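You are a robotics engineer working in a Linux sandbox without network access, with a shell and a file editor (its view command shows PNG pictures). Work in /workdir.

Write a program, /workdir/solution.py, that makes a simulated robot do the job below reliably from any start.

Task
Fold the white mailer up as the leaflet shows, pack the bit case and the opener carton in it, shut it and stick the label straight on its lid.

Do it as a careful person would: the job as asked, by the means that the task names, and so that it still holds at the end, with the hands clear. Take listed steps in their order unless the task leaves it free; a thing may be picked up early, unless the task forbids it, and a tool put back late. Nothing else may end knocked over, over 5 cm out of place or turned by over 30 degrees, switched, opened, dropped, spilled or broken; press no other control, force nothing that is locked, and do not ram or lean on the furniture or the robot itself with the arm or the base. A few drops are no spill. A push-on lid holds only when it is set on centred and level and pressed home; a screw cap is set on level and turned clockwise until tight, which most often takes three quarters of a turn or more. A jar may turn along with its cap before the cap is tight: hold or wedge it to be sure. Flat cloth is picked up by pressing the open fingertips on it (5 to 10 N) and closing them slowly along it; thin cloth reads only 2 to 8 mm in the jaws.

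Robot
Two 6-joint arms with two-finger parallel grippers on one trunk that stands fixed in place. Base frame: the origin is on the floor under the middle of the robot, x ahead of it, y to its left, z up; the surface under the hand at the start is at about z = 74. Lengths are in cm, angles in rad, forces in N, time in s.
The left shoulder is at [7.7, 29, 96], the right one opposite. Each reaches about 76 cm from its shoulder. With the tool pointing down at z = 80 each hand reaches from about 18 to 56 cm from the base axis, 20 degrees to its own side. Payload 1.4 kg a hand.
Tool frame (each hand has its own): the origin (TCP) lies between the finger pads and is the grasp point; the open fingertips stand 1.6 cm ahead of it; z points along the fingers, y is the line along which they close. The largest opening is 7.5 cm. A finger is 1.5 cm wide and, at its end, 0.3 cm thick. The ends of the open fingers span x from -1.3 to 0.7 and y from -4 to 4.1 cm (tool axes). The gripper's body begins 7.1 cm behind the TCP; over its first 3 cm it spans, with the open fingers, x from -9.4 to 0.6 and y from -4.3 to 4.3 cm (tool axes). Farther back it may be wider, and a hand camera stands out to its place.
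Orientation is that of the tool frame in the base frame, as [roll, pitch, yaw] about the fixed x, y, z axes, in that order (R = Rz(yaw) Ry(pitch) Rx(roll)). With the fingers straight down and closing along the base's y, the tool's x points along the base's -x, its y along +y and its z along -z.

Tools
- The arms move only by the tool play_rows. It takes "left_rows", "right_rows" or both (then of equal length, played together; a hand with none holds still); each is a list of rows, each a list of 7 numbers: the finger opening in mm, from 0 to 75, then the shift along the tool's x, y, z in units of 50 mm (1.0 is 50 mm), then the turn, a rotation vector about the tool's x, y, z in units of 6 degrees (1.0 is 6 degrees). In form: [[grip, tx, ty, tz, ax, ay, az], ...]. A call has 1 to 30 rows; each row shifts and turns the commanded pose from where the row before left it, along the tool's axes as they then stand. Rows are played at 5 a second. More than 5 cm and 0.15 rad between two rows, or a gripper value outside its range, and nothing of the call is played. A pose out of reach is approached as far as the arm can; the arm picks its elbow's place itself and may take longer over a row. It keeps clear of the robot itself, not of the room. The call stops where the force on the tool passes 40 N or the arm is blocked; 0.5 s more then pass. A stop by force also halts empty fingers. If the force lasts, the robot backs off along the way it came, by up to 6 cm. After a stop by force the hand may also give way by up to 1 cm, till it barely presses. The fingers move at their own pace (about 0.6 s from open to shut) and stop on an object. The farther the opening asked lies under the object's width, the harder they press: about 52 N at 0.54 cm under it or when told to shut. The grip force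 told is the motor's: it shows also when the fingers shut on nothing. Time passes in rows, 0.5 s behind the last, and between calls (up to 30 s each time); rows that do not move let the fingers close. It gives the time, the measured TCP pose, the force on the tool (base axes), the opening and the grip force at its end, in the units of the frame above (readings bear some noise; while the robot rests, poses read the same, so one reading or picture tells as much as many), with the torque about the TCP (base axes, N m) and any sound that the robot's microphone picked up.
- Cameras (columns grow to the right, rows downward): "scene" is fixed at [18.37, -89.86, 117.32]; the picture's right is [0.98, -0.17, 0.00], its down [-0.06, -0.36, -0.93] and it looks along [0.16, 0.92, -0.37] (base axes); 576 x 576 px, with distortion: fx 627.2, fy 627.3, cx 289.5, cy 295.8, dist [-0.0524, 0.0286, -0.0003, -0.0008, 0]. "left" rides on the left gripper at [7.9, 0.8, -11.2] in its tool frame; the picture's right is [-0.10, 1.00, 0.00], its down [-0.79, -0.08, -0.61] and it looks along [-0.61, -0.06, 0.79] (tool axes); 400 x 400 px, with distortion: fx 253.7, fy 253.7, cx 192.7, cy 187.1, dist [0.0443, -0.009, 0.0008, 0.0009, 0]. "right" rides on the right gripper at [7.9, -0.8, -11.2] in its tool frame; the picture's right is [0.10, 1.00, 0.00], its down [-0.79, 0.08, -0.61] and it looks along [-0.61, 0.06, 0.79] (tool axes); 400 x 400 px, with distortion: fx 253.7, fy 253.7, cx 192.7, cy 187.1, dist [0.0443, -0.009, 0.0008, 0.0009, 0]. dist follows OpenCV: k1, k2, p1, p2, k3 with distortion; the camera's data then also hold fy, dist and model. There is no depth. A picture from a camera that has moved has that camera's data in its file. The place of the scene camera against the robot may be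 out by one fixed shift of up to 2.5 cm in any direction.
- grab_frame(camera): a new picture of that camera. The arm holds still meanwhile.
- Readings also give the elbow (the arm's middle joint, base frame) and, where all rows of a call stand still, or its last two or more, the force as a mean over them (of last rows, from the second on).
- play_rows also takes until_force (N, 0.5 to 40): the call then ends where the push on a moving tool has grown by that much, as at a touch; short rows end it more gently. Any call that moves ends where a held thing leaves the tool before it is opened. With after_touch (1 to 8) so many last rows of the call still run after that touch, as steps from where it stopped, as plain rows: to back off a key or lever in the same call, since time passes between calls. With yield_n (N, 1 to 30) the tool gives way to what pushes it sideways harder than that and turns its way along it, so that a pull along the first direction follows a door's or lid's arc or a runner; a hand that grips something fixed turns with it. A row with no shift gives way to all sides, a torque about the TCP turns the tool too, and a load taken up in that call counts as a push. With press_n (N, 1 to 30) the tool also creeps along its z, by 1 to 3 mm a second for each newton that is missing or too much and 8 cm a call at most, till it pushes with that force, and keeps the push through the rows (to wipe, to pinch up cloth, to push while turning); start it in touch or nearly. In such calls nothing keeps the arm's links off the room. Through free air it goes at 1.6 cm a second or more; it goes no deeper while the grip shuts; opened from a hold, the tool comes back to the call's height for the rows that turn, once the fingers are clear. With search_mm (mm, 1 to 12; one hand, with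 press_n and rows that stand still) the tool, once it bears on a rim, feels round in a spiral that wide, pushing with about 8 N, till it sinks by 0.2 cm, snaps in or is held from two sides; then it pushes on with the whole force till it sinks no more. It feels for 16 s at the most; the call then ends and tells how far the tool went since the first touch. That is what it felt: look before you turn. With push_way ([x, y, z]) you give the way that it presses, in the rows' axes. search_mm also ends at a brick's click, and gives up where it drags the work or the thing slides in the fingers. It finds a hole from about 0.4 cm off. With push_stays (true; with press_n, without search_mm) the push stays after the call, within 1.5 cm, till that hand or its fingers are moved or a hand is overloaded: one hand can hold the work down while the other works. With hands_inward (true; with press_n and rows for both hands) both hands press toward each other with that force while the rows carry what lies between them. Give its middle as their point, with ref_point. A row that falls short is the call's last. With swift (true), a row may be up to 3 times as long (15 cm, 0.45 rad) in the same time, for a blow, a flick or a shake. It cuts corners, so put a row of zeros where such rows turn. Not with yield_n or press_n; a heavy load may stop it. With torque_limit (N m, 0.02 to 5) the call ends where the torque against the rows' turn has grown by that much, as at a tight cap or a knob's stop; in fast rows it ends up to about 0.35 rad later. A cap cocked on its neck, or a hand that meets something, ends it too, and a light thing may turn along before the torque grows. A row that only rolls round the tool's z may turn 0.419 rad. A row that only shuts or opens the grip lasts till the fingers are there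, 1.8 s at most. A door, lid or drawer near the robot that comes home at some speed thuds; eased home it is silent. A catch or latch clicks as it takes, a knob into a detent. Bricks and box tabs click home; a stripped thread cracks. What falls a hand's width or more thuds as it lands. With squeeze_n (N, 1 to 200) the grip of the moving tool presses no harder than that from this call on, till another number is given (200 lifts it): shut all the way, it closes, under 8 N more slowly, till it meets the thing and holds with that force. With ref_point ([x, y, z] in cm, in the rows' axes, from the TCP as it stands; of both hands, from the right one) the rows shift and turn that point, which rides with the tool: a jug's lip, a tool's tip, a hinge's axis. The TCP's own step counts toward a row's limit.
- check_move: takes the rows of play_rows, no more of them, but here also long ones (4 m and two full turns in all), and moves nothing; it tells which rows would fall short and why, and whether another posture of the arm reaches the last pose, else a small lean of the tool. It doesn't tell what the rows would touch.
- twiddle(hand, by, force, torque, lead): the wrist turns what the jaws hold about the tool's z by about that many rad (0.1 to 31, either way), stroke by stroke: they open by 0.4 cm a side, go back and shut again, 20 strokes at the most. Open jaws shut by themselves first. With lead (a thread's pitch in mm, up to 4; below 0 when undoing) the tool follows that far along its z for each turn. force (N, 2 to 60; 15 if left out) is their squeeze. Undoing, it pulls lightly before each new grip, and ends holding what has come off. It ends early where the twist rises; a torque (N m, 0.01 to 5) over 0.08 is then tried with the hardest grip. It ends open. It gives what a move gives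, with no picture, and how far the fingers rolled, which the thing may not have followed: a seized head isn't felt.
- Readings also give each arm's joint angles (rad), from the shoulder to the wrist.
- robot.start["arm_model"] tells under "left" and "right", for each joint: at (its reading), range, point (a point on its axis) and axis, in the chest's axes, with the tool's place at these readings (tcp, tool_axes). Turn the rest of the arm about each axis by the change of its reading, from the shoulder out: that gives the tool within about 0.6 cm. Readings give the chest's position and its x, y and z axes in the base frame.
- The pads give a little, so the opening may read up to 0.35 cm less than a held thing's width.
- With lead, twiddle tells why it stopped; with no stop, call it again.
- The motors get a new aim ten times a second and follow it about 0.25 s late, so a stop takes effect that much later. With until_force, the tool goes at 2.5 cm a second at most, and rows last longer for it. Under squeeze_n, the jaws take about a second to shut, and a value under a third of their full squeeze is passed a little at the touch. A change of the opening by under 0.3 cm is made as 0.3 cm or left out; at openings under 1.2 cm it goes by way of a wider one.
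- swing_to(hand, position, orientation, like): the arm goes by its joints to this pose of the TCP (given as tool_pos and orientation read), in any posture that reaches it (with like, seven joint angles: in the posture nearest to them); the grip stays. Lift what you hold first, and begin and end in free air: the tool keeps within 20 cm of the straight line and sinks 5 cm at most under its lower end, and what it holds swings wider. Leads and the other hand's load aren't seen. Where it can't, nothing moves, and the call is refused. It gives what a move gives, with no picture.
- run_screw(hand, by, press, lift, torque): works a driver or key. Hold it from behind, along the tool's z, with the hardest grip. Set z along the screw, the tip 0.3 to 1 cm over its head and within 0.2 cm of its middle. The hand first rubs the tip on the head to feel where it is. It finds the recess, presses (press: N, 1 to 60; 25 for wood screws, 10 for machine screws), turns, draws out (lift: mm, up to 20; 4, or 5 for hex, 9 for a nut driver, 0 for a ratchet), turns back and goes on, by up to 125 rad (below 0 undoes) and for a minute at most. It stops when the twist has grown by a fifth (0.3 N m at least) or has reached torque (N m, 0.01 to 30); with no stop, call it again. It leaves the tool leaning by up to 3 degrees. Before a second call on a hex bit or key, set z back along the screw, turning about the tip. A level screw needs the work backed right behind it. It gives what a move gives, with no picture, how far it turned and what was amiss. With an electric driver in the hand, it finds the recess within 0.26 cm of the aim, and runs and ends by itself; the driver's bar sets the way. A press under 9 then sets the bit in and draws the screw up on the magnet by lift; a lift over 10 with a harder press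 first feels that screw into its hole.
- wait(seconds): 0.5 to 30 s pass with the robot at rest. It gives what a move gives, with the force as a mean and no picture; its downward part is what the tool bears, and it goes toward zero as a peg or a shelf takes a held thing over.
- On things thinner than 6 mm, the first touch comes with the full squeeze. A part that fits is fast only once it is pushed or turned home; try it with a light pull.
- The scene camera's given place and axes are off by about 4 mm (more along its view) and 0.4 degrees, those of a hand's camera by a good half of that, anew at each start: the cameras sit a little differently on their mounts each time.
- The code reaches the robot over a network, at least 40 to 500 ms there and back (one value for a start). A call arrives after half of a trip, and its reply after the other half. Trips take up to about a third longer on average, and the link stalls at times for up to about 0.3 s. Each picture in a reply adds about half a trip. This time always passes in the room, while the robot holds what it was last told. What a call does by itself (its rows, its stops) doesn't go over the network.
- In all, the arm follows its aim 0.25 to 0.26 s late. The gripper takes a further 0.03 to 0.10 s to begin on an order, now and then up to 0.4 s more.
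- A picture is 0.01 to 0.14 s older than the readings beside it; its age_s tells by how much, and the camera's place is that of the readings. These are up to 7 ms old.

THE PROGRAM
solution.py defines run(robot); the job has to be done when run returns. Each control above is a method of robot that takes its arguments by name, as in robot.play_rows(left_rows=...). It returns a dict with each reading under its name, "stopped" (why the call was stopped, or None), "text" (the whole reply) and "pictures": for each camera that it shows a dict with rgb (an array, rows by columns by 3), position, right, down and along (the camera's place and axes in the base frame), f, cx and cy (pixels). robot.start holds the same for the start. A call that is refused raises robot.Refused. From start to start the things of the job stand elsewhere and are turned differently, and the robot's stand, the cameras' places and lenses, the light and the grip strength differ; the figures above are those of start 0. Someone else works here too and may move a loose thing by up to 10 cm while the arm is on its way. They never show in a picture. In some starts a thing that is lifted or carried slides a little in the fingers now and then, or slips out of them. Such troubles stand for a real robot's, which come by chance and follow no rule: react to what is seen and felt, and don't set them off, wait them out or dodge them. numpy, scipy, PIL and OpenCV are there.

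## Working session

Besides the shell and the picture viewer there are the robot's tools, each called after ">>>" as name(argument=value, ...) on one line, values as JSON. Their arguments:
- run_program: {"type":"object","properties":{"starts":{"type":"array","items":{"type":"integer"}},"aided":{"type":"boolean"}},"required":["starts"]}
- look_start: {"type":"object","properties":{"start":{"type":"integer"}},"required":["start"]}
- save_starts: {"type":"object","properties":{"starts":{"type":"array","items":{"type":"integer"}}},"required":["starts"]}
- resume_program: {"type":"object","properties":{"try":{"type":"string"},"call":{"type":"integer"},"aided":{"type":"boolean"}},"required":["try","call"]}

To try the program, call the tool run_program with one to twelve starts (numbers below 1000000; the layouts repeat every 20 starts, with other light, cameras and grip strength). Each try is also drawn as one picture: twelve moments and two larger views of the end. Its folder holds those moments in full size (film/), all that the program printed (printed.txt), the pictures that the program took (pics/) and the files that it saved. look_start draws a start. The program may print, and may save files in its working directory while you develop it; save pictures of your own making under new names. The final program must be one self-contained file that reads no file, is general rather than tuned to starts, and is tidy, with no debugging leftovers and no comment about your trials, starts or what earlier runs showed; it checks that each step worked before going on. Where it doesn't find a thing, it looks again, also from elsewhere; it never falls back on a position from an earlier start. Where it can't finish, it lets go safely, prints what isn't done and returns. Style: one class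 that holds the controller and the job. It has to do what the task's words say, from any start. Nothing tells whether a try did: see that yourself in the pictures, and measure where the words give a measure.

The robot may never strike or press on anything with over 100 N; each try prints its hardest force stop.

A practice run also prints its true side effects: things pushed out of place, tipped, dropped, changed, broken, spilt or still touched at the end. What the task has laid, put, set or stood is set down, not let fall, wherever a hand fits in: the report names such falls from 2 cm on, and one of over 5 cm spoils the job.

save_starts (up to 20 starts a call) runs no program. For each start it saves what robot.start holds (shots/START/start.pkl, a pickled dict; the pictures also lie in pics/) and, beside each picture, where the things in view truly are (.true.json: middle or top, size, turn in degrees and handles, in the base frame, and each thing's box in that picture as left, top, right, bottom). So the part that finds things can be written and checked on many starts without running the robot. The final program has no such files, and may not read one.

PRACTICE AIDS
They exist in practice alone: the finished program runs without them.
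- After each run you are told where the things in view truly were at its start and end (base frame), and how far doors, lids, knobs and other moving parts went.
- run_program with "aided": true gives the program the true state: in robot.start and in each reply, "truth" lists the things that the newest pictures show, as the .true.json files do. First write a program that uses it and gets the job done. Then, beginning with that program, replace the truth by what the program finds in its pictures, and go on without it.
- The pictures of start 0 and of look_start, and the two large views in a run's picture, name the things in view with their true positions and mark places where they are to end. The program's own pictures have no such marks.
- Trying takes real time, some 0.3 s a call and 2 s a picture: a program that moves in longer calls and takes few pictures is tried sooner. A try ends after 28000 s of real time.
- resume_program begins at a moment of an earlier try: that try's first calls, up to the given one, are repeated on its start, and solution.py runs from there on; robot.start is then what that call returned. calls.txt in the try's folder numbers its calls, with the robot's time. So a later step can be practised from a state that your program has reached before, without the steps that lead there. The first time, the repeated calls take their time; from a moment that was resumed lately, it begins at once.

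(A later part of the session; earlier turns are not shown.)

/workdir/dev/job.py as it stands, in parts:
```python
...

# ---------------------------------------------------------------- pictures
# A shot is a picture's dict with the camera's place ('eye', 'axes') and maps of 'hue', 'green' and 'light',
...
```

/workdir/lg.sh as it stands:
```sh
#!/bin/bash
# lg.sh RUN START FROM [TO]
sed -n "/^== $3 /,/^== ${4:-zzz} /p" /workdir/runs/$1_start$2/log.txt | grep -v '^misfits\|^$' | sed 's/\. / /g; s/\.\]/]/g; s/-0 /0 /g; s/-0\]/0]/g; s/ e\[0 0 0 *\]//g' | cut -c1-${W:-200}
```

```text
truly, at the end (base frame, cm): white mailer middle [39.1, 9.6, 74.1], turned -77.0 degrees; label middle [39.7, 7.6, 80.4], turned -78.0 degrees; white mailer right wall top middle [41.1, 0.8, 80.5], turned to 79.8 degrees (shut 90.0, open 0.0); white mailer left wall top middle [37.0, 18.4, 80.5], turned to 79.0 degrees (shut 90.0, open 0.0); white mailer right outer wall middle [41.2, 0.5, 77.3], turned to 89.6 degrees (shut 90.0, open 0.0); white mailer left outer wall middle [36.9, 18.7, 77.3], turned to 89.7 degrees (shut 90.0, open 0.0); white mailer right inner wall middle [41.0, 1.2, 77.5], turned to 99.5 degrees (shut 90.0, open 0.0); white mailer left inner wall middle [37.1, 18.0, 77.5], turned to 100.3 degrees (shut 90.0, open 0.0); white mailer right lid wing middle [41.2, 1.9, 77.9], turned to 94.6 degrees (shut 90.0, open 0.0); white mailer lid middle [39.2, 9.6, 80.2], turned to 92.6 degrees (shut 90.0, open 0.0); white mailer tuck flap middle [34.1, 8.4, 77.2], turned to 86.8 degrees (shut 90.0, open 0.0); white mailer front wall middle [33.8, 8.4, 77.3], turned to 89.1 degrees (shut 90.0, open 0.0); white mailer back wall middle [44.3, 10.8, 77.3], turned to 89.9 degrees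 (shut 90.0, open 0.0); white mailer leaflet middle [72.1, -2.8, 87.3], turned -97.0 degrees; label feeder middle [40.5, -40.8, 77.7], turned -75.0 degrees
truly, parts that move: white mailer left inner wall turns from 90 (shut) to 0 (open) degrees: 0 at the start, 0 to 118.2 on the way, 100.3 at the end; white mailer left wall top turns from 90 (shut) to 0 (open) degrees: 0 at the start, 0 to 80.4 on the way, 79 at the end; white mailer right back ear turns from 90 (shut) to 0 (open) degrees: 0 at the start, -76.3 to 150.5 on the way, 89.5 at the end; white mailer right outer wall turns from 90 (shut) to 0 (open) degrees: -0 at the start, -0 to 90.4 on the way, 89.6 at the end; white mailer left back ear turns from 90 (shut) to 0 (open) degrees: 0 at the start, -76.3 to 147.7 on the way, 89.5 at the end; white mailer right wall top turns from 90 (shut) to 0 (open) degrees: 0 at the start, 0 to 89.5 on the way, 79.8 at the end; white mailer right inner wall turns from 90 (shut) to 0 (open) degrees: 0 at the start, 0 to 116.8 on the way, 99.5 at the end; white mailer left outer wall turns from 90 (shut) to 0 (open) degrees: -0 at the start, -0 to 90.4 on the way, 89.7 at the end

start 111: the program ran to its end; ended at 845 s after 486 calls; force stops 0; side effects: none; picture: runs/130_start111/film.png
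truly, at the start (base frame, cm): white mailer middle [37.8, 2.7, 74.1], turned -87.0 degrees; bit case middle [37.4, 34.9, 74.9], turned -164.0 degrees; white mailer inside top [38.2, 2.7, 74.3], turned -87.0 degrees; opener carton middle [54.1, 35.6, 74.9], turned -175.0 degrees; label middle [50.2, -30.5, 81.5], turned -74.0 degrees; white mailer right front ear middle [29.9, -9.1, 74.1], turned to -0.0 degrees (shut 90.0, open 0.0); white mailer left inner wall middle [36.9, 22.1, 74.1], turned to 0.0 degrees (shut 90.0, open 0.0); white mailer front wall middle [29.3, 2.3, 74.1], turned to 0.0 degrees (shut 90.0, open 0.0); white mailer left wall top middle [37.0, 18.6, 74.1], turned to 0.0 degrees (shut 90.0, open 0.0); white mailer left front ear middle [28.8, 13.6, 74.1], turned to -0.0 degrees (shut 90.0, open 0.0); white mailer left outer wall middle [37.2, 15.1, 74.1], turned to -0.0 degrees (shut 90.0, open 0.0); white mailer right outer wall middle [38.4, -9.8, 74.1], turned to -0.0 degrees (shut 90.0, open 0.0); white mailer right wall top middle [38.5, -13.3, 74.1], turned to 0.0 degrees (shut 90.0, open 0.0); white mailer right inner wall middle [38.7, -16.7, 74.1], turned to 0.0 degrees (shut 90.0, open 0.0); white mailer left back ear middle [45.6, 14.4, 74.1], turned to 0.0 degrees (shut 90.0, open 0.0); white mailer right back ear middle [46.7, -8.3, 74.1], turned to 0.0 degrees (shut 90.0, open 0.0)
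truly, at the end (base frame, cm): white mailer middle [38.7, 8.1, 74.1], turned -82.0 degrees; label middle [38.8, 6.3, 80.4], turned -82.0 degrees; white mailer right wall top middle [39.9, -0.9, 80.5], turned to 79.7 degrees (shut 90.0, open 0.0); white mailer left wall top middle [37.5, 17.0, 80.5], turned to 76.6 degrees (shut 90.0, open 0.0); white mailer right outer wall middle [40.0, -1.2, 77.3], turned to 89.6 degrees (shut 90.0, open 0.0); white mailer right inner wall middle [39.9, -0.5, 77.5], turned to 99.6 degrees (shut 90.0, open 0.0); white mailer right lid wing middle [39.9, 0.3, 77.9], turned to 98.6 degrees (shut 90.0, open 0.0); white mailer left outer wall middle [37.5, 17.3, 77.3], turned to 89.7 degrees (shut 90.0, open 0.0); white mailer left inner wall middle [37.6, 16.6, 77.5], turned to 102.6 degrees (shut 90.0, open 0.0); white mailer left front ear middle [34.5, 16.6, 77.2], turned to 89.5 degrees (shut 90.0, open 0.0); white mailer lid middle [38.7, 8.1, 80.2], turned to 91.3 degrees (shut 90.0, open 0.0); label feeder middle [54.3, -29.3, 77.7], turned -74.0 degrees; white mailer tuck flap middle [33.6, 7.4, 77.2], turned to 88.3 degrees (shut 90.0, open 0.0); white mailer front wall middle [33.3, 7.4, 77.3], turned to 89.1 degrees (shut 90.0, open 0.0); white mailer back wall middle [44.0, 8.8, 77.3], turned to 91.2 degrees (shut 90.0, open 0.0); white mailer leaflet middle [81.3, 0.9, 87.3], turned -96.0 degrees
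truly, parts that move: white mailer right front ear turns from 90 (shut) to 0 (open) degrees: -0 at the start, -70.7 to 144.8 on the way, 89.5 at the end; white mailer left inner wall turns from 90 (shut) to 0 (open) degrees: 0 at the start, 0 to 117.9 on the way, 102.6 at the end; white mailer front wall turns from 90 (shut) to 0 (open) degrees: 0 at the start, 0 to 158.8 on the way, 89.1 at the end; white mailer left wall top turns from 90 (shut) to 0 (open) degrees: 0 at the start, 0 to 79.8 on the way, 76.6 at the end; white mailer left front ear turns from 90 (shut) to 0 (open) degrees: -0 at the start, -70.7 to 144 on the way, 89.5 at the end; white mailer left outer wall turns from 90 (shut) to 0 (open) degrees: -0 at the start, -0 to 90.4 on the way, 89.7 at the end; white mailer right outer wall turns from 90 (shut) to 0 (open) degrees: -0 at the start, -0 to 90.4 on the way, 89.6 at the end; white mailer right wall top turns from 90 (shut) to 0 (open) degrees: 0 at the start, 0 to 89.5 on the way, 79.7 at the end
Trying to pack the bit case: the bit case has moved.

start 112: the program ran to its end; ended at 845 s after 484 calls; force stops 0; side effects: none; picture: runs/130_start112/film.png
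truly, at the start (base frame, cm): white mailer middle [38.8, 7.4, 74.1], turned -66.0 degrees; bit case middle [44.0, 38.2, 74.9], turned -105.0 degrees; white mailer inside top [39.2, 7.6, 74.3], turned -66.0 degrees; opener carton middle [55.4, 41.9, 74.9], turned 43.0 degrees; label middle [48.9, -24.9, 81.5], turned -109.0 degrees; white mailer front wall middle [31.1, 3.9, 74.1], turned to 0.0 degrees (shut 90.0, open 0.0); white mailer right front ear middle [35.9, -6.4, 74.1], turned to -0.0 degrees (shut 90.0, open 0.0); white mailer right outer wall middle [44.0, -4.0, 74.1], turned to -0.0 degrees (shut 90.0, open 0.0); white mailer left front ear middle [26.5, 14.3, 74.1], turned to -0.0 degrees (shut 90.0, open 0.0); white mailer left inner wall middle [30.8, 25.1, 74.1], turned to 0.0 degrees (shut 90.0, open 0.0); white mailer left wall top middle [32.3, 22.0, 74.1], turned to 0.0 degrees (shut 90.0, open 0.0); white mailer right wall top middle [45.4, -7.2, 74.1], turned to 0.0 degrees (shut 90.0, open 0.0); white mailer left outer wall middle [33.7, 18.8, 74.1], turned to -0.0 degrees (shut 90.0, open 0.0); white mailer right inner wall middle [46.8, -10.3, 74.1], turned to 0.0 degrees (shut 90.0, open 0.0); white mailer left back ear middle [41.8, 21.2, 74.1], turned to 0.0 degrees (shut 90.0, open 0.0); white mailer back wall middle [46.7, 10.9, 74.1], turned to -0.0 degrees (shut 90.0, open 0.0)
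truly, at the end (base frame, cm): white mailer middle [38.8, 9.2, 74.1], turned -82.0 degrees; label middle [38.9, 7.3, 80.4], turned -83.0 degrees; white mailer right wall top middle [40.0, 0.2, 80.5], turned to 80.1 degrees (shut 90.0, open 0.0); white mailer left wall top middle [37.6, 18.1, 80.5], turned to 77.8 degrees (shut 90.0, open 0.0); white mailer right outer wall middle [40.0, -0.1, 77.3], turned to 89.6 degrees (shut 90.0, open 0.0); white mailer right front ear middle [36.9, -0.2, 77.2], turned to 89.5 degrees (shut 90.0, open 0.0); white mailer right inner wall middle [39.9, 0.6, 77.5], turned to 99.2 degrees (shut 90.0, open 0.0); white mailer right lid wing middle [40.1, 1.4, 77.9], turned to 97.2 degrees (shut 90.0, open 0.0); white mailer left outer wall middle [37.5, 18.4, 77.3], turned to 89.7 degrees (shut 90.0, open 0.0); white mailer left inner wall middle [37.6, 17.7, 77.5], turned to 101.4 degrees (shut 90.0, open 0.0); label feeder middle [53.0, -26.3, 77.7], turned -109.0 degrees; white mailer lid middle [38.9, 9.2, 80.2], turned to 92.4 degrees (shut 90.0, open 0.0); white mailer tuck flap middle [33.8, 8.5, 77.2], turned to 87.0 degrees (shut 90.0, open 0.0); white mailer front wall middle [33.4, 8.4, 77.3], turned to 88.5 degrees (shut 90.0, open 0.0); white mailer back wall middle [44.1, 9.9, 77.3], turned to 90.1 degrees (shut 90.0, open 0.0)
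truly, parts that move: white mailer front wall turns from 90 (shut) to 0 (open) degrees: 0 at the start, 0 to 158.8 on the way, 88.5 at the end; white mailer right front ear turns from 90 (shut) to 0 (open) degrees: -0 at the start, -70.8 to 146.5 on the way, 89.5 at the end; white mailer right outer wall turns from 90 (shut) to 0 (open) degrees: -0 at the start, -0 to 90.4 on the way, 89.6 at the end; white mailer left front ear turns from 90 (shut) to 0 (open) degrees: -0 at the start, -70.8 to 146.6 on the way, 89.5 at the end; white mailer left inner wall turns from 90 (shut) to 0 (open) degrees: 0 at the start, 0 to 118.9 on the way, 101.4 at the end; white mailer left wall top turns from 90 (shut) to 0 (open) degrees: 0 at the start, 0 to 80.3 on the way, 77.8 at the end; white mailer right wall top turns from 90 (shut) to 0 (open) degrees: 0 at the start, 0 to 89.2 on the way, 80.1 at the end; white mailer left outer wall turns from 90 (shut) to 0 (open) degrees: -0 at the start, -0 to 90.4 on the way, 89.7 at the end

start 113: the program ran to its end; ended at 995 s after 496 calls; force stops 0; side effects: none; picture: runs/130_start113/film.png
truly, at the start (base frame, cm): white mailer middle [29.1, -16.5, 74.1], turned -91.0 degrees; bit case middle [28.8, 18.5, 74.9], turned -10.0 degrees; white mailer inside top [29.5, -16.5, 74.3], turned -91.0 degrees; opener carton middle [45.7, 14.4, 74.9], turned 13.0 degrees; label middle [41.2, -51.6, 81.5], turned -70.0 degrees; white mailer left inner wall middle [29.3, 2.9, 74.1], turned to 0.0 degrees (shut 90.0, open 0.0); white mailer left wall top middle [29.3, -0.5, 74.1], turned to 0.0 degrees (shut 90.0, open 0.0); white mailer right outer wall middle [28.9, -29.0, 74.1], turned to -0.0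 degrees (shut 90.0, open 0.0); white mailer right wall top middle [28.9, -32.5, 74.1], turned to 0.0 degrees (shut 90.0, open 0.0); white mailer left outer wall middle [29.2, -4.0, 74.1], turned to -0.0 degrees (shut 90.0, open 0.0); white mailer right back ear middle [37.3, -28.0, 74.1], turned to 0.0 degrees (shut 90.0, open 0.0); white mailer right front ear middle [20.5, -27.8, 74.1], turned to -0.0 degrees (shut 90.0, open 0.0); white mailer right inner wall middle [28.8, -35.9, 74.1], turned to 0.0 degrees (shut 90.0, open 0.0); white mailer left front ear middle [20.8, -5.0, 74.1], turned to -0.0 degrees (shut 90.0, open 0.0); white mailer left back ear middle [37.6, -5.2, 74.1], turned to 0.0 degrees (shut 90.0, open 0.0); white mailer back wall middle [37.6, -16.6, 74.1], turned to -0.0 degrees (shut 90.0, open 0.0)
truly, at the end (base frame, cm): white mailer middle [38.6, 9.8, 74.1], turned -79.0 degrees; label middle [39.5, 8.3, 80.4], turned -80.0 degrees; white mailer left wall top middle [36.9, 18.7, 80.5], turned to 79.8 degrees (shut 90.0, open 0.0); white mailer right wall top middle [40.3, 1.0, 80.5], turned to 80.3 degrees (shut 90.0, open 0.0); white mailer left outer wall middle [36.8, 19.0, 77.3], turned to 89.6 degrees (shut 90.0, open 0.0); white mailer right outer wall middle [40.4, 0.6, 77.3], turned to 89.6 degrees (shut 90.0, open 0.0); white mailer left inner wall middle [37.0, 18.3, 77.5], turned to 99.4 degrees (shut 90.0, open 0.0); white mailer right inner wall middle [40.2, 1.3, 77.5], turned to 98.9 degrees (shut 90.0, open 0.0); white mailer right lid wing middle [40.3, 2.0, 77.9], turned to 95.9 degrees (shut 90.0, open 0.0); white mailer lid middle [38.8, 9.8, 80.2], turned to 92.5 degrees (shut 90.0, open 0.0); white mailer tuck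 flap middle [33.6, 8.9, 77.2], turned to 87.0 degrees (shut 90.0, open 0.0); white mailer front wall middle [33.3, 8.8, 77.3], turned to 90.1 degrees (shut 90.0, open 0.0); white mailer back wall middle [43.9, 10.8, 77.3], turned to 90.0 degrees (shut 90.0, open 0.0); white mailer leaflet middle [70.8, -7.2, 87.3], turned -85.0 degrees; label feeder middle [45.2, -50.1, 77.7], turned -70.0 degrees
truly, parts that move: white mailer left inner wall turns from 90 (shut) to 0 (open) degrees: 0 at the start, 0 to 116.9 on the way, 99.4 at the end; white mailer left wall top turns from 90 (shut) to 0 (open) degrees: 0 at the start, -0.2 to 81.5 on the way, 79.8 at the end; white mailer right outer wall turns from 90 (shut) to 0 (open) degrees: -0 at the start, -0 to 90.4 on the way, 89.6 at the end; white mailer right wall top turns from 90 (shut) to 0 (open) degrees: 0 at the start, 0 to 89.6 on the way, 80.3 at the end; white mailer left outer wall turns from 90 (shut) to 0 (open) degrees: -0 at the start, -0 to 90.4 on the way, 89.6 at the end; white mailer right back ear turns from 90 (shut) to 0 (open) degrees: 0 at the start, -74.7 to 152.3 on the way, 89.5 at the end; white mailer right front ear turns from 90 (shut) to 0 (open) degrees: -0 at the start, -69.9 to 145 on the way, 89.5 at the end; white mailer right inner wall turns from 90 (shut) to 0 (open) degrees: 0 at the start, 0 to 118 on the way, 98.9 at the end

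start 114: the program ran to its end; ended at 769 s after 504 calls; force stops 0; side effects: none; picture: runs/130_start114/film.png
truly, at the start (base frame, cm): white mailer middle [27.5, -1.0, 74.1], turned -116.0 degrees; bit case middle [28.3, 39.4, 74.9], turned 137.0 degrees; white mailer inside top [27.8, -1.2, 74.3], turned -116.0 degrees; opener carton middle [44.1, 27.5, 74.9], turned 78.0 degrees; label middle [41.5, -29.1, 81.5], turned -100.0 degrees; white mailer left inner wall middle [36.0, 16.5, 74.1], turned to 0.0 degrees (shut 90.0, open 0.0); white mailer left wall top middle [34.5, 13.4, 74.1], turned to 0.0 degrees (shut 90.0, open 0.0); white mailer left outer wall middle [33.0, 10.2, 74.1], turned to -0.0 degrees (shut 90.0, open 0.0); white mailer left front ear middle [24.9, 12.9, 74.1], turned to -0.0 degrees (shut 90.0, open 0.0); white mailer left back ear middle [40.0, 5.5, 74.1], turned to 0.0 degrees (shut 90.0, open 0.0); white mailer right outer wall middle [22.0, -12.2, 74.1], turned to -0.0 degrees (shut 90.0, open 0.0); white mailer right back ear middle [30.0, -14.9, 74.1], turned to 0.0 degrees (shut 90.0, open 0.0); white mailer back wall middle [35.2, -4.7, 74.1], turned to -0.0 degrees (shut 90.0, open 0.0); white mailer right wall top middle [20.5, -15.4, 74.1], turned to 0.0 degrees (shut 90.0, open 0.0); white mailer right front ear middle [14.9, -7.5, 74.1], turned to -0.0 degrees (shut 90.0, open 0.0); white mailer front wall middle [19.8, 2.7, 74.1], turned to 0.0 degrees (shut 90.0, open 0.0)
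truly, at the end (base frame, cm): label middle [38.7, 8.5, 80.4], turned -83.0 degrees; white mailer right wall top middle [39.9, 1.3, 80.5], turned to 79.8 degrees (shut 90.0, open 0.0); white mailer left wall top middle [37.4, 19.2, 80.5], turned to 79.1 degrees (shut 90.0, open 0.0); white mailer right outer wall middle [39.9, 1.0, 77.3], turned to 89.6 degrees (shut 90.0, open 0.0); white mailer left outer wall middle [37.4, 19.5, 77.3], turned to 89.6 degrees (shut 90.0, open 0.0); white mailer right inner wall middle [39.8, 1.7, 77.5], turned to 99.5 degrees (shut 90.0, open 0.0); white mailer right front ear middle [36.8, 0.9, 77.2], turned to 89.5 degrees (shut 90.0, open 0.0); white mailer right lid wing middle [40.0, 2.1, 77.9], turned to 90.0 degrees (shut 90.0, open 0.0); white mailer left inner wall middle [37.5, 18.8, 77.5], turned to 100.1 degrees (shut 90.0, open 0.0); white mailer left lid wing middle [37.8, 18.0, 77.9], turned to 98.6 degrees (shut 90.0, open 0.0); label feeder middle [45.8, -29.8, 77.7], turned -100.0 degrees; white mailer lid middle [38.8, 10.2, 80.2], turned to 92.3 degrees (shut 90.0, open 0.0); white mailer tuck flap middle [33.6, 9.5, 77.2], turned to 87.1 degrees (shut 90.0, open 0.0); white mailer front wall middle [33.2, 9.5, 77.3], turned to 88.6 degrees (shut 90.0, open 0.0); white mailer back wall middle [44.0, 10.9, 77.3], turned to 90.2 degrees (shut 90.0, open 0.0); white mailer leaflet middle [70.6, -7.9, 87.3], turned -99.0 degrees
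truly, parts that move: white mailer left inner wall turns from 90 (shut) to 0 (open) degrees: 0 at the start, 0 to 117.5 on the way, 100.1 at the end; white mailer left wall top turns from 90 (shut) to 0 (open) degrees: 0 at the start, 0 to 80.8 on the way, 79.1 at the end; white mailer left outer wall turns from 90 (shut) to 0 (open) degrees: -0 at the start, -0 to 90.4 on the way, 89.6 at the end; white mailer left front ear turns from 90 (shut) to 0 (open) degrees: -0 at the start, -70.7 to 140.8 on the way, 89.5 at the end; white mailer left back ear turns from 90 (shut) to 0 (open) degrees: 0 at the start, -73.3 to 143.1 on the way, 89.5 at the end; white mailer right outer wall turns from 90 (shut) to 0 (open) degrees: -0 at the start, -0 to 90.4 on the way, 89.6 at the end; white mailer right back ear turns from 90 (shut) to 0 (open) degrees: 0 at the start, -73.3 to 146.8 on the way, 89.5 at the end; white mailer back wall turns from 90 (shut) to 0 (open) degrees: -0 at the start, -0 to 161.2 on the way, 90.2 at the end
Trying to fold the wings: the mailer is not seen clearly.

start 117: the program ran to its end; ended at 815 s after 507 calls; force stops 0; side effects: none; picture: runs/130_start117/film.png
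truly, at the start (base frame, cm): white mailer middle [31.2, -1.3, 74.1], turned -100.0 degrees; bit case middle [27.2, 28.8, 74.9], turned -17.0 degrees; white mailer inside top [31.6, -1.4, 74.3], turned -100.0 degrees; opener carton middle [43.7, 27.7, 74.9], turned -177.0 degrees; label middle [44.2, -35.1, 81.5], turned -123.0 degrees; white mailer right outer wall middle [29.1, -13.6, 74.1], turned to -0.0 degrees (shut 90.0, open 0.0); white mailer right wall top middle [28.4, -17.0, 74.1], turned to 0.0 degrees (shut 90.0, open 0.0); white mailer right back ear middle [37.5, -14.0, 74.1], turned to 0.0 degrees (shut 90.0, open 0.0); white mailer right inner wall middle [27.8, -20.4, 74.1], turned to 0.0 degrees (shut 90.0, open 0.0); white mailer right front ear middle [21.0, -11.0, 74.1], turned to -0.0 degrees (shut 90.0, open 0.0); white mailer back wall middle [39.7, -2.8, 74.1], turned to -0.0 degrees (shut 90.0, open 0.0); white mailer right lid wing middle [46.1, -14.6, 74.1], turned to 0.0 degrees (shut 90.0, open 0.0); white mailer front wall middle [22.8, 0.2, 74.1], turned to 0.0 degrees (shut 90.0, open 0.0); white mailer left inner wall middle [34.6, 17.8, 74.1], turned to 0.0 degrees (shut 90.0, open 0.0); white mailer left wall top middle [34.0, 14.4, 74.1], turned to 0.0 degrees (shut 90.0, open 0.0); white mailer left front ear middle [24.9, 11.4, 74.1], turned to -0.0 degrees (shut 90.0, open 0.0)
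truly, at the end (base frame, cm): label middle [39.5, 7.9, 80.4], turned -78.0 degrees; white mailer left wall top middle [37.1, 19.0, 80.5], turned to 79.0 degrees (shut 90.0, open 0.0); white mailer right wall top middle [41.4, 1.4, 80.5], turned to 79.9 degrees (shut 90.0, open 0.0); white mailer left outer wall middle [37.0, 19.3, 77.3], turned to 89.6 degrees (shut 90.0, open 0.0); white mailer left front ear middle [34.0, 18.2, 77.3], turned to 89.5 degrees (shut 90.0, open 0.0); white mailer right outer wall middle [41.4, 1.1, 77.3], turned to 89.6 degrees (shut 90.0, open 0.0); white mailer left inner wall middle [37.2, 18.6, 77.5], turned to 100.2 degrees (shut 90.0, open 0.0); white mailer right front ear middle [38.3, 0.7, 77.3], turned to 89.5 degrees (shut 90.0, open 0.0); white mailer right inner wall middle [41.3, 1.8, 77.5], turned to 99.3 degrees (shut 90.0, open 0.0); white mailer right lid wing middle [41.4, 2.4, 77.9], turned to 91.8 degrees (shut 90.0, open 0.0); white mailer lid middle [39.4, 10.2, 80.2], turned to 92.8 degrees (shut 90.0, open 0.0); white mailer tuck flap middle [34.3, 9.0, 77.2], turned to 86.5 degrees (shut 90.0, open 0.0); white mailer front wall middle [33.8, 8.9, 77.3], turned to 86.6 degrees (shut 90.0, open 0.0); white mailer back wall middle [44.5, 11.5, 77.3], turned to 89.7 degrees (shut 90.0, open 0.0); label feeder middle [47.8, -37.5, 77.7], turned -123.0 degrees; white mailer leaflet middle [72.2, -2.5, 87.3], turned -105.0 degrees
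truly, parts that move: white mailer right outer wall turns from 90 (shut) to 0 (open) degrees: -0 at the start, -0 to 90.4 on the way, 89.6 at the end; white mailer right wall top turns from 90 (shut) to 0 (open) degrees: 0 at the start, 0 to 89.6 on the way, 79.9 at the end; white mailer right back ear turns from 90 (shut) to 0 (open) degrees: 0 at the start, -76 to 152.5 on the way, 89.5 at the end; white mailer right inner wall turns from 90 (shut) to 0 (open) degrees: 0 at the start, 0 to 116.9 on the way, 99.3 at the end; white mailer right front ear turns from 90 (shut) to 0 (open) degrees: -0 at the start, -45 to 144.4 on the way, 89.5 at the end; white mailer back wall turns from 90 (shut) to 0 (open) degrees: -0 at the start, -0 to 162.2 on the way, 89.7 at the end; white mailer right lid wing turns from 90 (shut) to 0 (open) degrees: 0 at the start, 0 to 158.8 on the way, 91.8 at the end; white mailer front wall turns from 90 (shut) to 0 (open) degrees: 0 at the start, 0 to 151.4 on the way, 86.6 at the end

start 118: the program ran to its end; ended at 787 s after 482 calls; force stops 0; side effects: none; picture: runs/130_start118/film.png
truly, at the start (base frame, cm): white mailer middle [32.4, -14.1, 74.1], turned -94.0 degrees; bit case middle [30.2, 26.9, 74.9], turned -120.0 degrees; white mailer inside top [32.8, -14.1, 74.3], turned -94.0 degrees; opener carton middle [43.7, 27.2, 74.9], turned -145.0 degrees; label middle [37.3, -42.8, 81.5], turned -74.0 degrees; white mailer left inner wall middle [33.9, 5.3, 74.1], turned to 0.0 degrees (shut 90.0, open 0.0); white mailer left wall top middle [33.6, 1.9, 74.1], turned to 0.0 degrees (shut 90.0, open 0.0); white mailer left front ear middle [24.9, -2.1, 74.1], turned to -0.0 degrees (shut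 90.0, open 0.0); white mailer left outer wall middle [33.4, -1.6, 74.1], turned to -0.0 degrees (shut 90.0, open 0.0); white mailer right back ear middle [39.9, -26.0, 74.1], turned to 0.0 degrees (shut 90.0, open 0.0); white mailer right outer wall middle [31.5, -26.5, 74.1], turned to -0.0 degrees (shut 90.0, open 0.0); white mailer right wall top middle [31.2, -30.0, 74.1], turned to 0.0 degrees (shut 90.0, open 0.0); white mailer back wall middle [41.0, -14.7, 74.1], turned to -0.0 degrees (shut 90.0, open 0.0); white mailer left back ear middle [41.7, -3.4, 74.1], turned to 0.0 degrees (shut 90.0, open 0.0); white mailer right inner wall middle [30.9, -33.4, 74.1], turned to 0.0 degrees (shut 90.0, open 0.0); white mailer right front ear middle [23.2, -24.8, 74.1], turned to -0.0 degrees (shut 90.0, open 0.0)
truly, at the end (base frame, cm): white mailer middle [38.0, 9.8, 74.1], turned -77.0 degrees; label middle [38.7, 8.3, 80.4], turned -78.0 degrees; white mailer right wall top middle [40.0, 1.0, 80.5], turned to 79.8 degrees (shut 90.0, open 0.0); white mailer left wall top middle [36.0, 18.6, 80.5], turned to 78.1 degrees (shut 90.0, open 0.0); white mailer left outer wall middle [35.9, 19.0, 77.3], turned to 89.7 degrees (shut 90.0, open 0.0); white mailer right outer wall middle [40.1, 0.7, 77.3], turned to 89.6 degrees (shut 90.0, open 0.0); white mailer left inner wall middle [36.1, 18.3, 77.5], turned to 101.1 degrees (shut 90.0, open 0.0); white mailer right inner wall middle [39.9, 1.4, 77.5], turned to 99.4 degrees (shut 90.0, open 0.0); white mailer right lid wing middle [39.9, 2.0, 77.9], turned to 94.6 degrees (shut 90.0, open 0.0); white mailer lid middle [38.0, 9.8, 80.2], turned to 91.5 degrees (shut 90.0, open 0.0); white mailer tuck flap middle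 [33.0, 8.7, 77.2], turned to 88.1 degrees (shut 90.0, open 0.0); white mailer front wall middle [32.7, 8.6, 77.3], turned to 88.8 degrees (shut 90.0, open 0.0); white mailer back wall middle [43.2, 11.0, 77.3], turned to 91.0 degrees (shut 90.0, open 0.0); white mailer leaflet middle [72.2, -5.7, 87.3], turned -83.0 degrees; label feeder middle [41.4, -41.6, 77.7], turned -74.0 degrees
truly, parts that move: white mailer left inner wall turns from 90 (shut) to 0 (open) degrees: 0 at the start, 0 to 116.7 on the way, 101.1 at the end; white mailer left wall top turns from 90 (shut) to 0 (open) degrees: 0 at the start, 0 to 80.3 on the way, 78.1 at the end; white mailer left front ear turns from 90 (shut) to 0 (open) degrees: -0 at the start, -69.3 to 143.7 on the way, 89.5 at the end; white mailer left outer wall turns from 90 (shut) to 0 (open) degrees: -0 at the start, -0 to 90.4 on the way, 89.7 at the end; white mailer right back ear turns from 90 (shut) to 0 (open) degrees: 0 at the start, -72.7 to 148.1 on the way, 89.5 at the end; white mailer right outer wall turns from 90 (shut) to 0 (open) degrees: -0 at the start, -0 to 90.4 on the way, 89.6 at the end; white mailer right wall top turns from 90 (shut) to 0 (open) degrees: 0 at the start, 0 to 88.7 on the way, 79.8 at the end; white mailer back wall turns from 90 (shut) to 0 (open) degrees: -0 at the start, -0 to 161 on the way, 91 at the end
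```

```bash
cd /workdir; for d in runs/130_start*; do echo "${d##*/} $(grep -h -E '^GRASP|^LABEL|^HOLD' $d/log.txt | sed 's/pictures/p/; s/true skew \([0-9.]*\).*/t\1/; s/array//' | tr '\n' ' ' | tr -s ' ' | cut -c1-210) oor$(sed -n '/^== peel/,$p' $d/log.txt | grep -c 'out of reach')"; done; W=200 ./lg.sh 130 105 front right | grep -v "^2[0-9][0-9].*fold_ears" | head -120
```

```text
130_start100 GRASP (45, ([-2.5, 0. , 25. ])) HOLD [-2.5 0. 25. ] [-2.5 0. 26.5] p 1 t25.6 LABEL [ 0.3 -1.8 6.4] -0.6 3 LABEL [ 0.3 -1.8 6.4] -0.6 3  oor0
130_start105 GRASP (45, ([-2.5, 0. , 35. ])) HOLD [-2.5 0. 35. ] [-2.5 0. 36.5] p 1 t35.2 LABEL [-0.1 -2.1 6.4] -1.3 3 LABEL [-0.1 -2.1 6.4] -1.3 3  oor0
130_start106 GRASP (25, ([-2.5, 0. , 35. ])) HOLD [-2.5 0. 35. ] [-2.5 0. 32.5] p 1 t30.7 LABEL [-0.1 -1.8 6.4] -1.1 3 LABEL [ 0. -1.8 6.4] -1.1 3  oor0
130_start108 GRASP (40, ([-2.5, 0. , 20. ])) HOLD [-2.5 0. 20. ] [-2.5 0. 20.9] p 1 t18.9 LABEL [-0.2 -1.6 6.4] -0.1 3 LABEL [-0.2 -1.6 6.4] -0.1 3  oor0
130_start109 GRASP (35, ([-2.5, 0. , 10. ])) HOLD [-2.5 0. 10. ] [-2.5 0. 8.3] p 1 t7.6 LABEL [ 0.3 -1.7 6.4] -0.9 3 LABEL [ 0.3 -1.7 6.4] -0.9 3  oor0
130_start110 GRASP (50, ([-2.5, 0. , 10. ])) HOLD [-2.5 0. 10. ] [-2.5 0. 10. ] p 1 t10.3 LABEL [ 0.1 -2.1 6.4] -1.3 3 LABEL [ 0.1 -2.1 6.4] -1.3 3  oor0
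130_start111 GRASP (25, ([-2.5, 0. , 35. ])) HOLD [-2.5 0. 35. ] [-2.5 0.1 35. ] p 1 t32.7 LABEL [-0.1 -1.8 6.4] 0.4 3 LABEL [-0.1 -1.8 6.4] 0.4 3  oor0
130_start112 GRASP (35, ([-2.5, 0. , 35. ])) HOLD [-2.5 0. 35. ] [-2.5 0. 35. ] p 1 t33.0 LABEL [-0.2 -1.9 6.4] -0.6 3 LABEL [-0.2 -1.9 6.4] -0.6 3  oor0
130_start113 GRASP (40, ([-2.5, 0. , 15. ])) HOLD [-2.5 0. 15. ] [-2.5 0. 14.1] p 1 t15.1 LABEL [ 0.6 -1.6 6.4] -1.0 3 LABEL [ 0.6 -1.6 6.4] -1.0 3  oor0
130_start114 GRASP (35, ([-2.5, 0. , 35. ])) HOLD [-2.5 0. 35. ] [-2.5 0. 34. ] p 1 t31.3 LABEL [-0.1 -1.7 6.4] -0.6 3 LABEL [-0.1 -1.7 6.4] -0.6 3  oor0
130_start117 GRASP (50, ([-2.5, 0. , 35. ])) HOLD [-2.5 0. 35. ] [-2.5 0. 35. ] p 1 t34.4 LABEL [-0.3 -2.3 6.4] -1.9 3 LABEL [-0.3 -2.3 6.4] -1.9 3  oor0
130_start118 GRASP (40, ([-2.5, 0. , 25. ])) HOLD [-2.5 0. 25. ] [-2.5 0. 24. ] p 1 t22.6 LABEL [ 0.4 -1.6 6.4] -0.7 3 LABEL [ 0.4 -1.6 6.4] -0.7 3  oor0
== front call 143
144 [276] take_lid:1343 L[7.2 6.5 12.3] F[-6 0 0] o4.99 | box[0   0.1  0.1]
145 [277] take_lid:1344 L[7.2 6.3 12.4] e[0 -0.2 0.2] F[4 -1 2] o0.22 | lid -25 Lwing 6
146 [281] raise_front_wall:1415 R[-9.6 -5.1 5.3] e[-0.1 -0.1 0 ] F[1 0 3] o7.5 
147 [282] raise_front_wall:1416 R[-9.5 -5.2 3.2] e[0 -0.2 0 ] F[0 0 4] o7.5 
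148 [284] raise_front_wall:1417 L[7.3 6.4 18.8] e[0.1 -0.1 -0.2] F[0 0 -1] o0.22 | back 81 box[ 0.4  0.1 -0.7]t15
149 [285] raise_front_wall:1418 R[-6.9 -5 3.5] e[-0.3 0 -0.1] F[-1 -1 2] o7.5 | box[ 0.4  0.1 -0.7]t15
150 [287] raise_front_wall:1419 L[7.5 6.3 13.3] e[0.3 -0.2 0.2] F[0 0 2] o0.22 | back 100 box[ 0.9  0.1 -0.6]t4
151 [289] raise_front_wall:1421 R[-7.2 -5 3 ] e[-0.2 0 -0.2] F[0 0 2] o4.99 | back 104 lid -27 box[ 1.1  0  -0.6]t6
152 [291] raise_front_wall:1421 R[-7.6 -5.1 2.6] e[-0.1 -0.1 -0.3] F[0 0 2] o2.51 | back 108 lid -29 box[ 1.5  0  -0.3]t8
153 [292] raise_front_wall:1421 R[-7.3 -4.7 3.1] e[0.5 0.3 0.7] F[-1 0 4] o0.26 | front 41 back 98 lid -26 box[1.2 0.5 0.1]t1
154 [294] raise_front_wall:1423 L[7.3 6.5 12.6] e[0.1 0 0 ] F[1 0 2] o4.47 | front 39 back 93 Lwing 12 box[1.1 0.5 0.1]t2
155 [297] raise_front_wall:1424 R[-4.3 -4.9 3.8] e[1.1 0.1 0.4] F[-2 -1 20] o0.26 | front 85 box[1.4 0.6 0.1]
156 [298] raise_front_wall:1425 L[7.3 15.2 15.1] e[0.2 -0.3 -0.2] F[5 0 0] o4.47 
157 [301] raise_front_wall:1427 L[-1.1 21.1 15.1] e[-0.1 0.1 0.1] F[3 1 1] o7.46 
160 LOOK raise_front_wall:1429 [40.5 4.7 11.2] lid-25 w0.02 224/258 ERR [0 0 0.2] 
161 [306] fold_front_wall:1436 L[2.6 5.8 3.2] e[0 0.3 0.1] F[-3 2 1] o0.0 | box[0  0  -0.2]
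162 [308] fold_front_wall:1437 L[2.7 5.6 2.3] e[0.1 0.1 0.1] F[-2 1 2] o0.0 
163 [309] fold_front_wall:1437 L[2.7 5.5 0.5] e[0.1 0 0.2] F[-2 3 9] o0.0 | back 89
164 [311] fold_front_wall:1437 L[2.3 5.8 -0.1] e[-0.3 0.3 -0.6] F[-4 4 27] o0.0 
165 [313] fold_front_wall:1439 R[-5.5 -5.1 4 ] e[0.1 -0.1 0.1] F[-4 -5 5] o0.26 | front 87
166 [315] fold_front_wall:1440 R[-5.8 -5.2 4 ] e[-0.2 -0.2 0.1] F[0 1 0] o1.98 | front 76
167 [316] fold_front_wall:1441 R[-6.9 -5.1 4.1] e[-0.1 -0.1 -0.3] F[3 3 -2] o1.96 | front 61
168 [318] fold_front_wall:1442 R[-9.3 -4.9 6.8] e[0.1 0.1 -0.2] F[4 2 -2] o1.96 | front 50
169 [319] fold_front_wall:1443 R[-9.8 -5.7 2.3] e[0.2 -0.2 0.1] F[-2 -2 3] o0.0 
170 [324] fold_front_wall:1444 R[-2.4 -6.2 2 ] e[-1.4 -0.7 -0.6] F[-9 1 25] o0.0 | front 145 Lfe -20 Rfe -20
171 [330] fold_front_wall:1446 | front 155 Lfe -58 Rfe -58
172 [334] fold_front_wall:1447 R[-7.6 -5.3 4.7] e[-0.2 0.2 0 ] F[3 2 -1] o0.0 | front 91 Lfe -29 Rfe -29
173 [336] fold_front_wall:1449 R[-7.8 -4.3 8.2] e[-0.2 0.2 -0.1] F[0 0 -2] o0.0 
174 [338] take_front_wall:1455 R[-5.1 -4.5 8.8] e[0 0 0.2] F[-5 -1 1] o0.0 
175 [339] take_front_wall:1456 R[-5.1 -4.4 8.8] e[0 0.1 0.2] F[-2 -1 1] o3.5 
176 [341] take_front_wall:1457 R[-5.3 -4.5 3.8] e[0 0 0.5] F[1 0 2] o3.5 
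177 [342] take_front_wall:1458 R[-5.2 -4.4 3.7] e[0.1 0.1 0.3] F[0 0 1] o0.24 
178 [343] take_front_wall:1459 R[-5.1 -4.6 3.5] e[0.1 -0.1 0.1] F[1 0 14] o0.24 
179 [347] fold_front_wall:1451 L[0.8 15.4 12.5] e[0.2 -0.1 -0.2] F[4 -2 0] o0.0 
== left call 179
180 [348] hold_by_front:1594 R[-5.1 -4.4 3.6] e[0.2 0.1 0.3] F[1 1 3] o0.24 
181 [351] hold_by_front:1596 R[-4.7 -4 3.4] e[0.6 0.5 0.1] F[-2 2 13] o0.24 | box[0.4 1  1.8]
182 [352] fold_side:1573 L[-1.1 20.8 14.9] e[-0.1 -0.2 -0.1] F[3 -2 -1] o7.5 
185 LOOK fold_side:1574 [40.2 3.9 9.9] front89 back89 Lfe-31 Rfe-30 w0.02 254/295 ERR [0 -0.1 0.1] 
186 [360] fold_ears:1476 L[10.7 11.8 2.3] e[-0.1 0.2 0.1] F[2 0 -1] o0.0 | box[ 0.1  0.1 -0.1]
187 [363] fold_ears:1478 L[3.5 5.9 2.5] e[-0.2 -0.1 0.1] F[-2 2 3] o0.0 | back 80 Lbe 149
188 [368] fold_ears:1479 
189 [371] fold_ears:1480 L[2.9 15.4 5.3] e[0 0 -0.2] F[0 -1 -3] o0.0 | Lbe 87
190 [376] fold_ears:1482 L[-10.2 10.3 2.3] e[-0.3 0 0.2] F[1 1 3] o0.0 
191 [382] fold_ears:1484 L[-2.9 6.2 2.1] e[0.5 0.3 0 ] F[-3 1 2] o0.0 | Lfe 143
192 [387] fold_ears:1485 
193 [390] fold_ears:1486 L[-2.5 15.6 6.2] e[0.2 0.2 0.1] F[0 -1 -2] o0.0 | Lfe 83
194 [392] fold_side:1577 L[-0.8 21.1 15.1] e[0.2 0.1 0.1] F[0 0 -2] o7.5 
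197 LOOK fold_side:1578 [40.3 3.8 9.8] back81 Rbe-43 w0.01 227/272 ERR [0 -0.1 0 ] 
198 [399] raise_flap:1498 L[-1.2 24.8 1.1] e[-0.2 0 0.1] F[0 0 0] o0.0 
199 [402] raise_flap:1501 R[-7.3 -4.6 6.2] e[-0.4 -0.1 -0.2] F[1 0 -4] o0.24 | front 60 Rfe -22 box[-0.4 -0.3 -0.6]t4
200 [404] raise_flap:1502 L[-0.6 20.8 0.6] e[0.4 0.2 -0.3] F[0 2 2] o0.0 | Louter 2 box[-0.4 -0.9 -1.1]t5
201 [406] raise_flap:1504 R[-6.8 -4.9 3.4] F[1 -1 2] o0.24 | front 64 Ltop 2 Linner 2 Rfe -12 box[ 0.3 -0.6 -0.6] !! stopped in row 4 (right hand): the force on the tool changed by as much as was aske
202 [409] raise_flap:1506 R[-5.3 -5 3.2] e[0.1 -0.5 -0.1] F[-2 -6 26] o0.24 | front 90 Rfe -22
203 [410] raise_flap:1508 L[-0.6 20.7 1.1] e[0.4 0.5 -0.9] F[3 7 -1] o0.0 | Louter 0 Ltop 9 Linner 9
206 LOOK raise_flap:1510 [41 -1.9 9.1] front80 back87 Lwing17 Louter3 Ltop-2 Linner-1 Rfe-23 w0.04 46/58 ERR [0.3 -5.2 0 ] front-10 back+6 Lwing+6 Ltop-9 Linner-8
!!!! FAIL fold the left side the finger did not get under the side flap ['fold_side:1581', 'raise_flap:1511']
208 [415] back_out:1045 L[-0.8 26.3 1.1] e[-0.2 -0.1 -0.1] F[0 3 1] o0.0 | Louter 5 Ltop 6 Linner 6 box[0.5 5.2 0 ]
209 [417] back_out:1050 L[-1 31.2 15.1] e[-0.2 -0.4 0.1] F[-1 0 -1] o0.0 | Louter 0 Linner 1
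210 [419] back_out:1045 R[-4.8 0.8 3.6] e[0.2 0.2 0.4] F[-5 -5 10] o0.24 
211 [420] back_out:1047 R[-5 0.7 3.3] e[0 0.1 0 ] F[0 -1 2] o2.75 
212 [422] back_out:1050 R[-4.8 -3.5 14.7] e[0.2 -0.2 -0.3] F[-2 1 -2] o2.75 | Ltop 0
213 [426] review:1936 L[-1 21.1 15.1] e[0 0.1 0.1] F[3 -1 1] o7.5 R[-1 -20.7 15.2] e[0 0.3 0.2] F[-3 1 -1] o7.5 
216 LOOK review:1937 [40.7 3.2 9.4] front89 back81 Lfe81 Lwing14 Louter1 w0.02 322/377 ERR [0 -0.1 0.3] 
217 [432] take_front_wall:1455 R[-5.7 -4.6 8.7] e[-0.2 -0.1 0.1] F[-2 -2 2] o7.5 | box[ 0   0.1 -0.3]
218 [434] take_front_wall:1456 R[-5.8 -4.6 8.6] e[-0.3 -0.1 0 ] F[0 0 0] o3.5 
219 [436] take_front_wall:1457 R[-5.6 -4.6 3.4] e[-0.1 -0.1 0.1] F[-2 0 2] o3.5 
220 [437] take_front_wall:1458 R[-5.4 -4.6 3.4] e[0.1 -0.1 0 ] F[-3 -1 2] o0.24 
221 [438] take_front_wall:1459 R[-5.2 -4.7 3.2] e[0 -0.2 -0.1] F[0 -1 15] o0.24 | front 91 box[-0.2  0.1 -0.3]
222 [440] hold_by_front:1594 R[-5.3 -4.5 3.3] F[-1 0 3] o0.24 
223 [442] hold_by_front:1596 R[-4.7 -4.6 3.1] e[0.6 -0.1 -0.2] F[0 -3 22] o0.24 | box[0.7 0.2 0.7]
224 [444] fold_side:1573 L[-0.7 21.2 14.9] e[0.3 0.2 -0.1] F[4 0 0] o7.5 
227 LOOK fold_side:1574 [40.7 3.4 8.8] w0.01 217/249 ERR [0 0.1 0.1] 
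228 [450] raise_flap:1498 L[-1 24.9 1.1] e[0 0.1 0.1] F[-3 -1 2] o0.0 | box[0  -0.1 -0.1]
229 [453] raise_flap:1501 R[-7.2 -4.4 6.1] e[-0.3 0.1 -0.3] F[0 0 -5] o0.24 | front 60 box[-0.3 0  -0.8]t3
230 [455] raise_flap:1502 L[-0.9 21 0.7] e[0.1 0.4 -0.2] F[-2 1 2] o0.0 | box[-0.4 -0.2 -1 ]t3
231 [457] raise_flap:1504 R[-6.9 -4.3 3.1] e[-0.1 0.2 0.1] F[-6 -4 7] o0.24 | front 64 Louter 6 Ltop 5 Linner 4 Rfe -14 box[0   0.1 -0.8]
232 [460] raise_flap:1506 R[-5.4 -4.6 3.1] e[0 -0.1 -0.2] F[-4 -2 18] o0.24 | front 90 Rfe -22
233 [461] raise_flap:1508 L[-0.9 20.6 1.6] e[0.1 0.4 -0.4] F[3 4 -2] o0.0 | Louter 8 Ltop 7 Linner 7
239 LOOK raise_flap:1510 [41.1 -0.6 7.1] front80 back89 Lwing16 Louter-3 Ltop-4 Linner-2 Rbe-48 w0.04 40/62 w0.04 49/71 ERR [0.4 -4.1 -0.9] front-10 back+8 Lwing+5 Louter-11 Ltop-11 Linner-8 Rbe-8
!!!! FAIL fold the left side the finger did not get under the side flap ['fold_side:1581', 'raise_flap:1511']
241 [469] back_out:1045 L[-1.3 24.7 1.5] e[0 0.1 -0.1] F[2 1 0] o0.0 | box[0.1 4.1 0.9]
242 [471] back_out:1050 L[-1.6 29.8 15 ] e[-0.1 -0.1 0 ] F[0 1 -1] o0.0 | Ltop 0 Linner 0
243 [472] back_out:1045 R[-5.1 -0.5 3.4] e[0 0.2 0.2] F[-5 -3 5] o0.24 
244 [474] back_out:1047 R[-5.2 -0.6 3.2] e[-0.1 0.1 0 ] F[-3 0 1] o2.75 
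245 [476] back_out:1050 R[-5.1 -4.8 14.5] e[-0.1 -0.1 -0.5] F[-1 0 -2] o2.75 | Louter 0
246 [480] review:1936 L[-1.1 20.9 15.1] e[-0.1 -0.1 0.1] F[5 -1 1] o7.5 R[-1 -20.9 15.3] e[0 0.1 0.3] F[-4 0 0] o7.5 
249 LOOK review:1937 [40.7 3.4 8 ] front89 back81 Lwing13 Louter0 Ltop-1 Linner1 Rbe-42 w0.02 319/373 ERR [0 -0.1 0 ] Lfe-4
250 [486] take_front_wall:1455 R[-5.5 -4.5 8.5] e[0.1 0 -0.1] F[-1 -1 3] o7.5 | box[0   0.2  0 ]
251 [488] take_front_wall:1456 R[-5.5 -4.5 8.4] e[0.1 0 -0.2] F[1 0 2] o3.5 
252 [490] take_front_wall:1457 R[-5.5 -4.4 3.4] e[-0.1 0.1 0.1] F[0 0 2] o3.5 
253 [491] take_front_wall:1458 R[-5.4 -4.4 3.4] e[0 0.1 0.1] F[-3 0 2] o0.24 | front 88
254 [492] take_front_wall:1459 R[-5.3 -4.6 3.2] e[0 -0.1 -0.1] F[-1 0 14] o0.24 | front 91
255 [494] hold_by_front:1594 R[-5.2 -4.5 3.3] e[0.1 0 0 ] F[-4 -1 7] o0.24 
256 [496] hold_by_front:1596 R[-4.7 -4.4 3.1] e[0.6 0.1 -0.2] F[1 1 19] o0.24 | box[0.6 0.4 0.1]
257 [498] fold_side:1573 L[-0.9 21.1 14.9] e[0.1 0.1 -0.1] F[4 -1 0] o7.5 
260 LOOK fold_side:1574 [40.6 3.5 8.2] w0.01 216/265 ERR [0 0 0.1] Lfe-4
261 [504] raise_flap:1498 L[-1.1 25.1 1 ] e[-0.1 0.3 0 ] F[-3 -1 2] o0.0 | box[ 0   0  -0.1]
262 [507] raise_flap:1501 R[-7.3 -4.5 6.2] e[-0.4 0 -0.2] F[0 -1 -3] o0.24 | front 60 box[-0.4 -0.1 -0.8]t3
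263 [509] raise_flap:1502 L[-1 20.8 0.7] e[0 0.2 -0.2] F[-1 1 2] o0.0 | box[-0.5 -0.4 -1 ]t3
264 [512] raise_flap:1504 R[-6.4 -2.9 4.1] e[0.5 1.6 1.1] F[-9 -2 14] o0.24 | front 63 Louter 5 Ltop 3 Linner 3 Rfe -10 Rbe -38 box[ 1  -0.6  1 ]t1
!!!! FAIL fold the left side the mailer does not come down on the table ['fold_side:1581', 'raise_flap:1505']
266 [514] back_out:1045 L[-0.8 20.9 0.6] e[0.1 0.1 -0.1] F[2 3 -2] o0.0 | box[ 1  -0.6  1 ]t1
267 [516] back_out:1050 L[-1.1 26.1 14.9] e[-0.2 -0.1 -0.1] F[1 1 -2] o0.0 | Louter 0 Linner 1 box[ 1.2 -0.6  1 ]
268 [517] back_out:1045 R[-6.3 -2.7 4.2] e[-0.1 0.2 0.1] F[0 -1 4] o0.24 | front 62
269 [519] back_out:1047 R[-6.3 -2.7 4.3] e[0 0.2 0.2] F[0 0 0] o2.75 | front 73 Rfe -19
270 [521] back_out:1050 R[-8.9 -7.3 14.8] e[-0.2 0 -0.2] F[1 0 -3] o2.75 | Ltop 1 box[ 1  -0.8  1 ]
271 [525] review:1936 L[-1.1 21 15.1] e[-0.1 0 0.1] F[4 0 1] o7.44 R[-1 -21 15.1] e[0 0 0.1] F[-5 -2 -1] o7.5 
274 LOOK review:1937 [41.6 2.7 9.4] front72 Rfe-20 w0.02 313/361 ERR [-0.1 -0.1 0.2] Lfe-5
275 [530] take_front_wall:1455 R[-7.9 -4.5 8.2] e[0.1 0 0 ] F[1 1 -1] o7.5 | box[ 0.1  0.1 -0.2]
276 [532] take_front_wall:1456 R[-7.9 -4.5 8.2] F[0 0 0] o3.5 
277 [534] take_front_wall:1457 R[-6.6 -4.4 3.2] e[-0.2 0.1 0 ] F[0 0 3] o3.5 
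278 [535] take_front_wall:1458 R[-6.5 -4.4 3.2] e[-0.1 0.1 0 ] F[-2 -1 2] o0.22 | box[-0.2  0  -0.2]
279 [537] take_front_wall:1459 R[-5.3 -4.6 3.2] e[0 -0.1 -0.2] F[-5 1 10] o0.22 | front 92
280 [538] hold_by_front:1594 R[-5.3 -4.4 3.3] e[0 0.1 0 ] F[-4 0 0] o0.22 
281 [540] hold_by_front:1596 R[-4.9 -4.6 3.1] e[0.4 -0.1 -0.2] F[0 -2 14] o0.22 | box[0.5 0  0.1]
282 [542] fold_side:1573 L[-1 20.9 15 ] e[0 -0.1 0 ] F[4 0 0] o7.44 
285 LOOK fold_side:1574 [40.4 3 8.2] front90 w0.01 219/255 ERR [0 -0.1 0.2] Lfe-5
286 [549] raise_flap:1498 L[-1.1 24.9 1.1] e[-0.1 0.1 0.1] F[-3 -2 2] o0.0 | box[ 0.1  0.1 -0.2]
```

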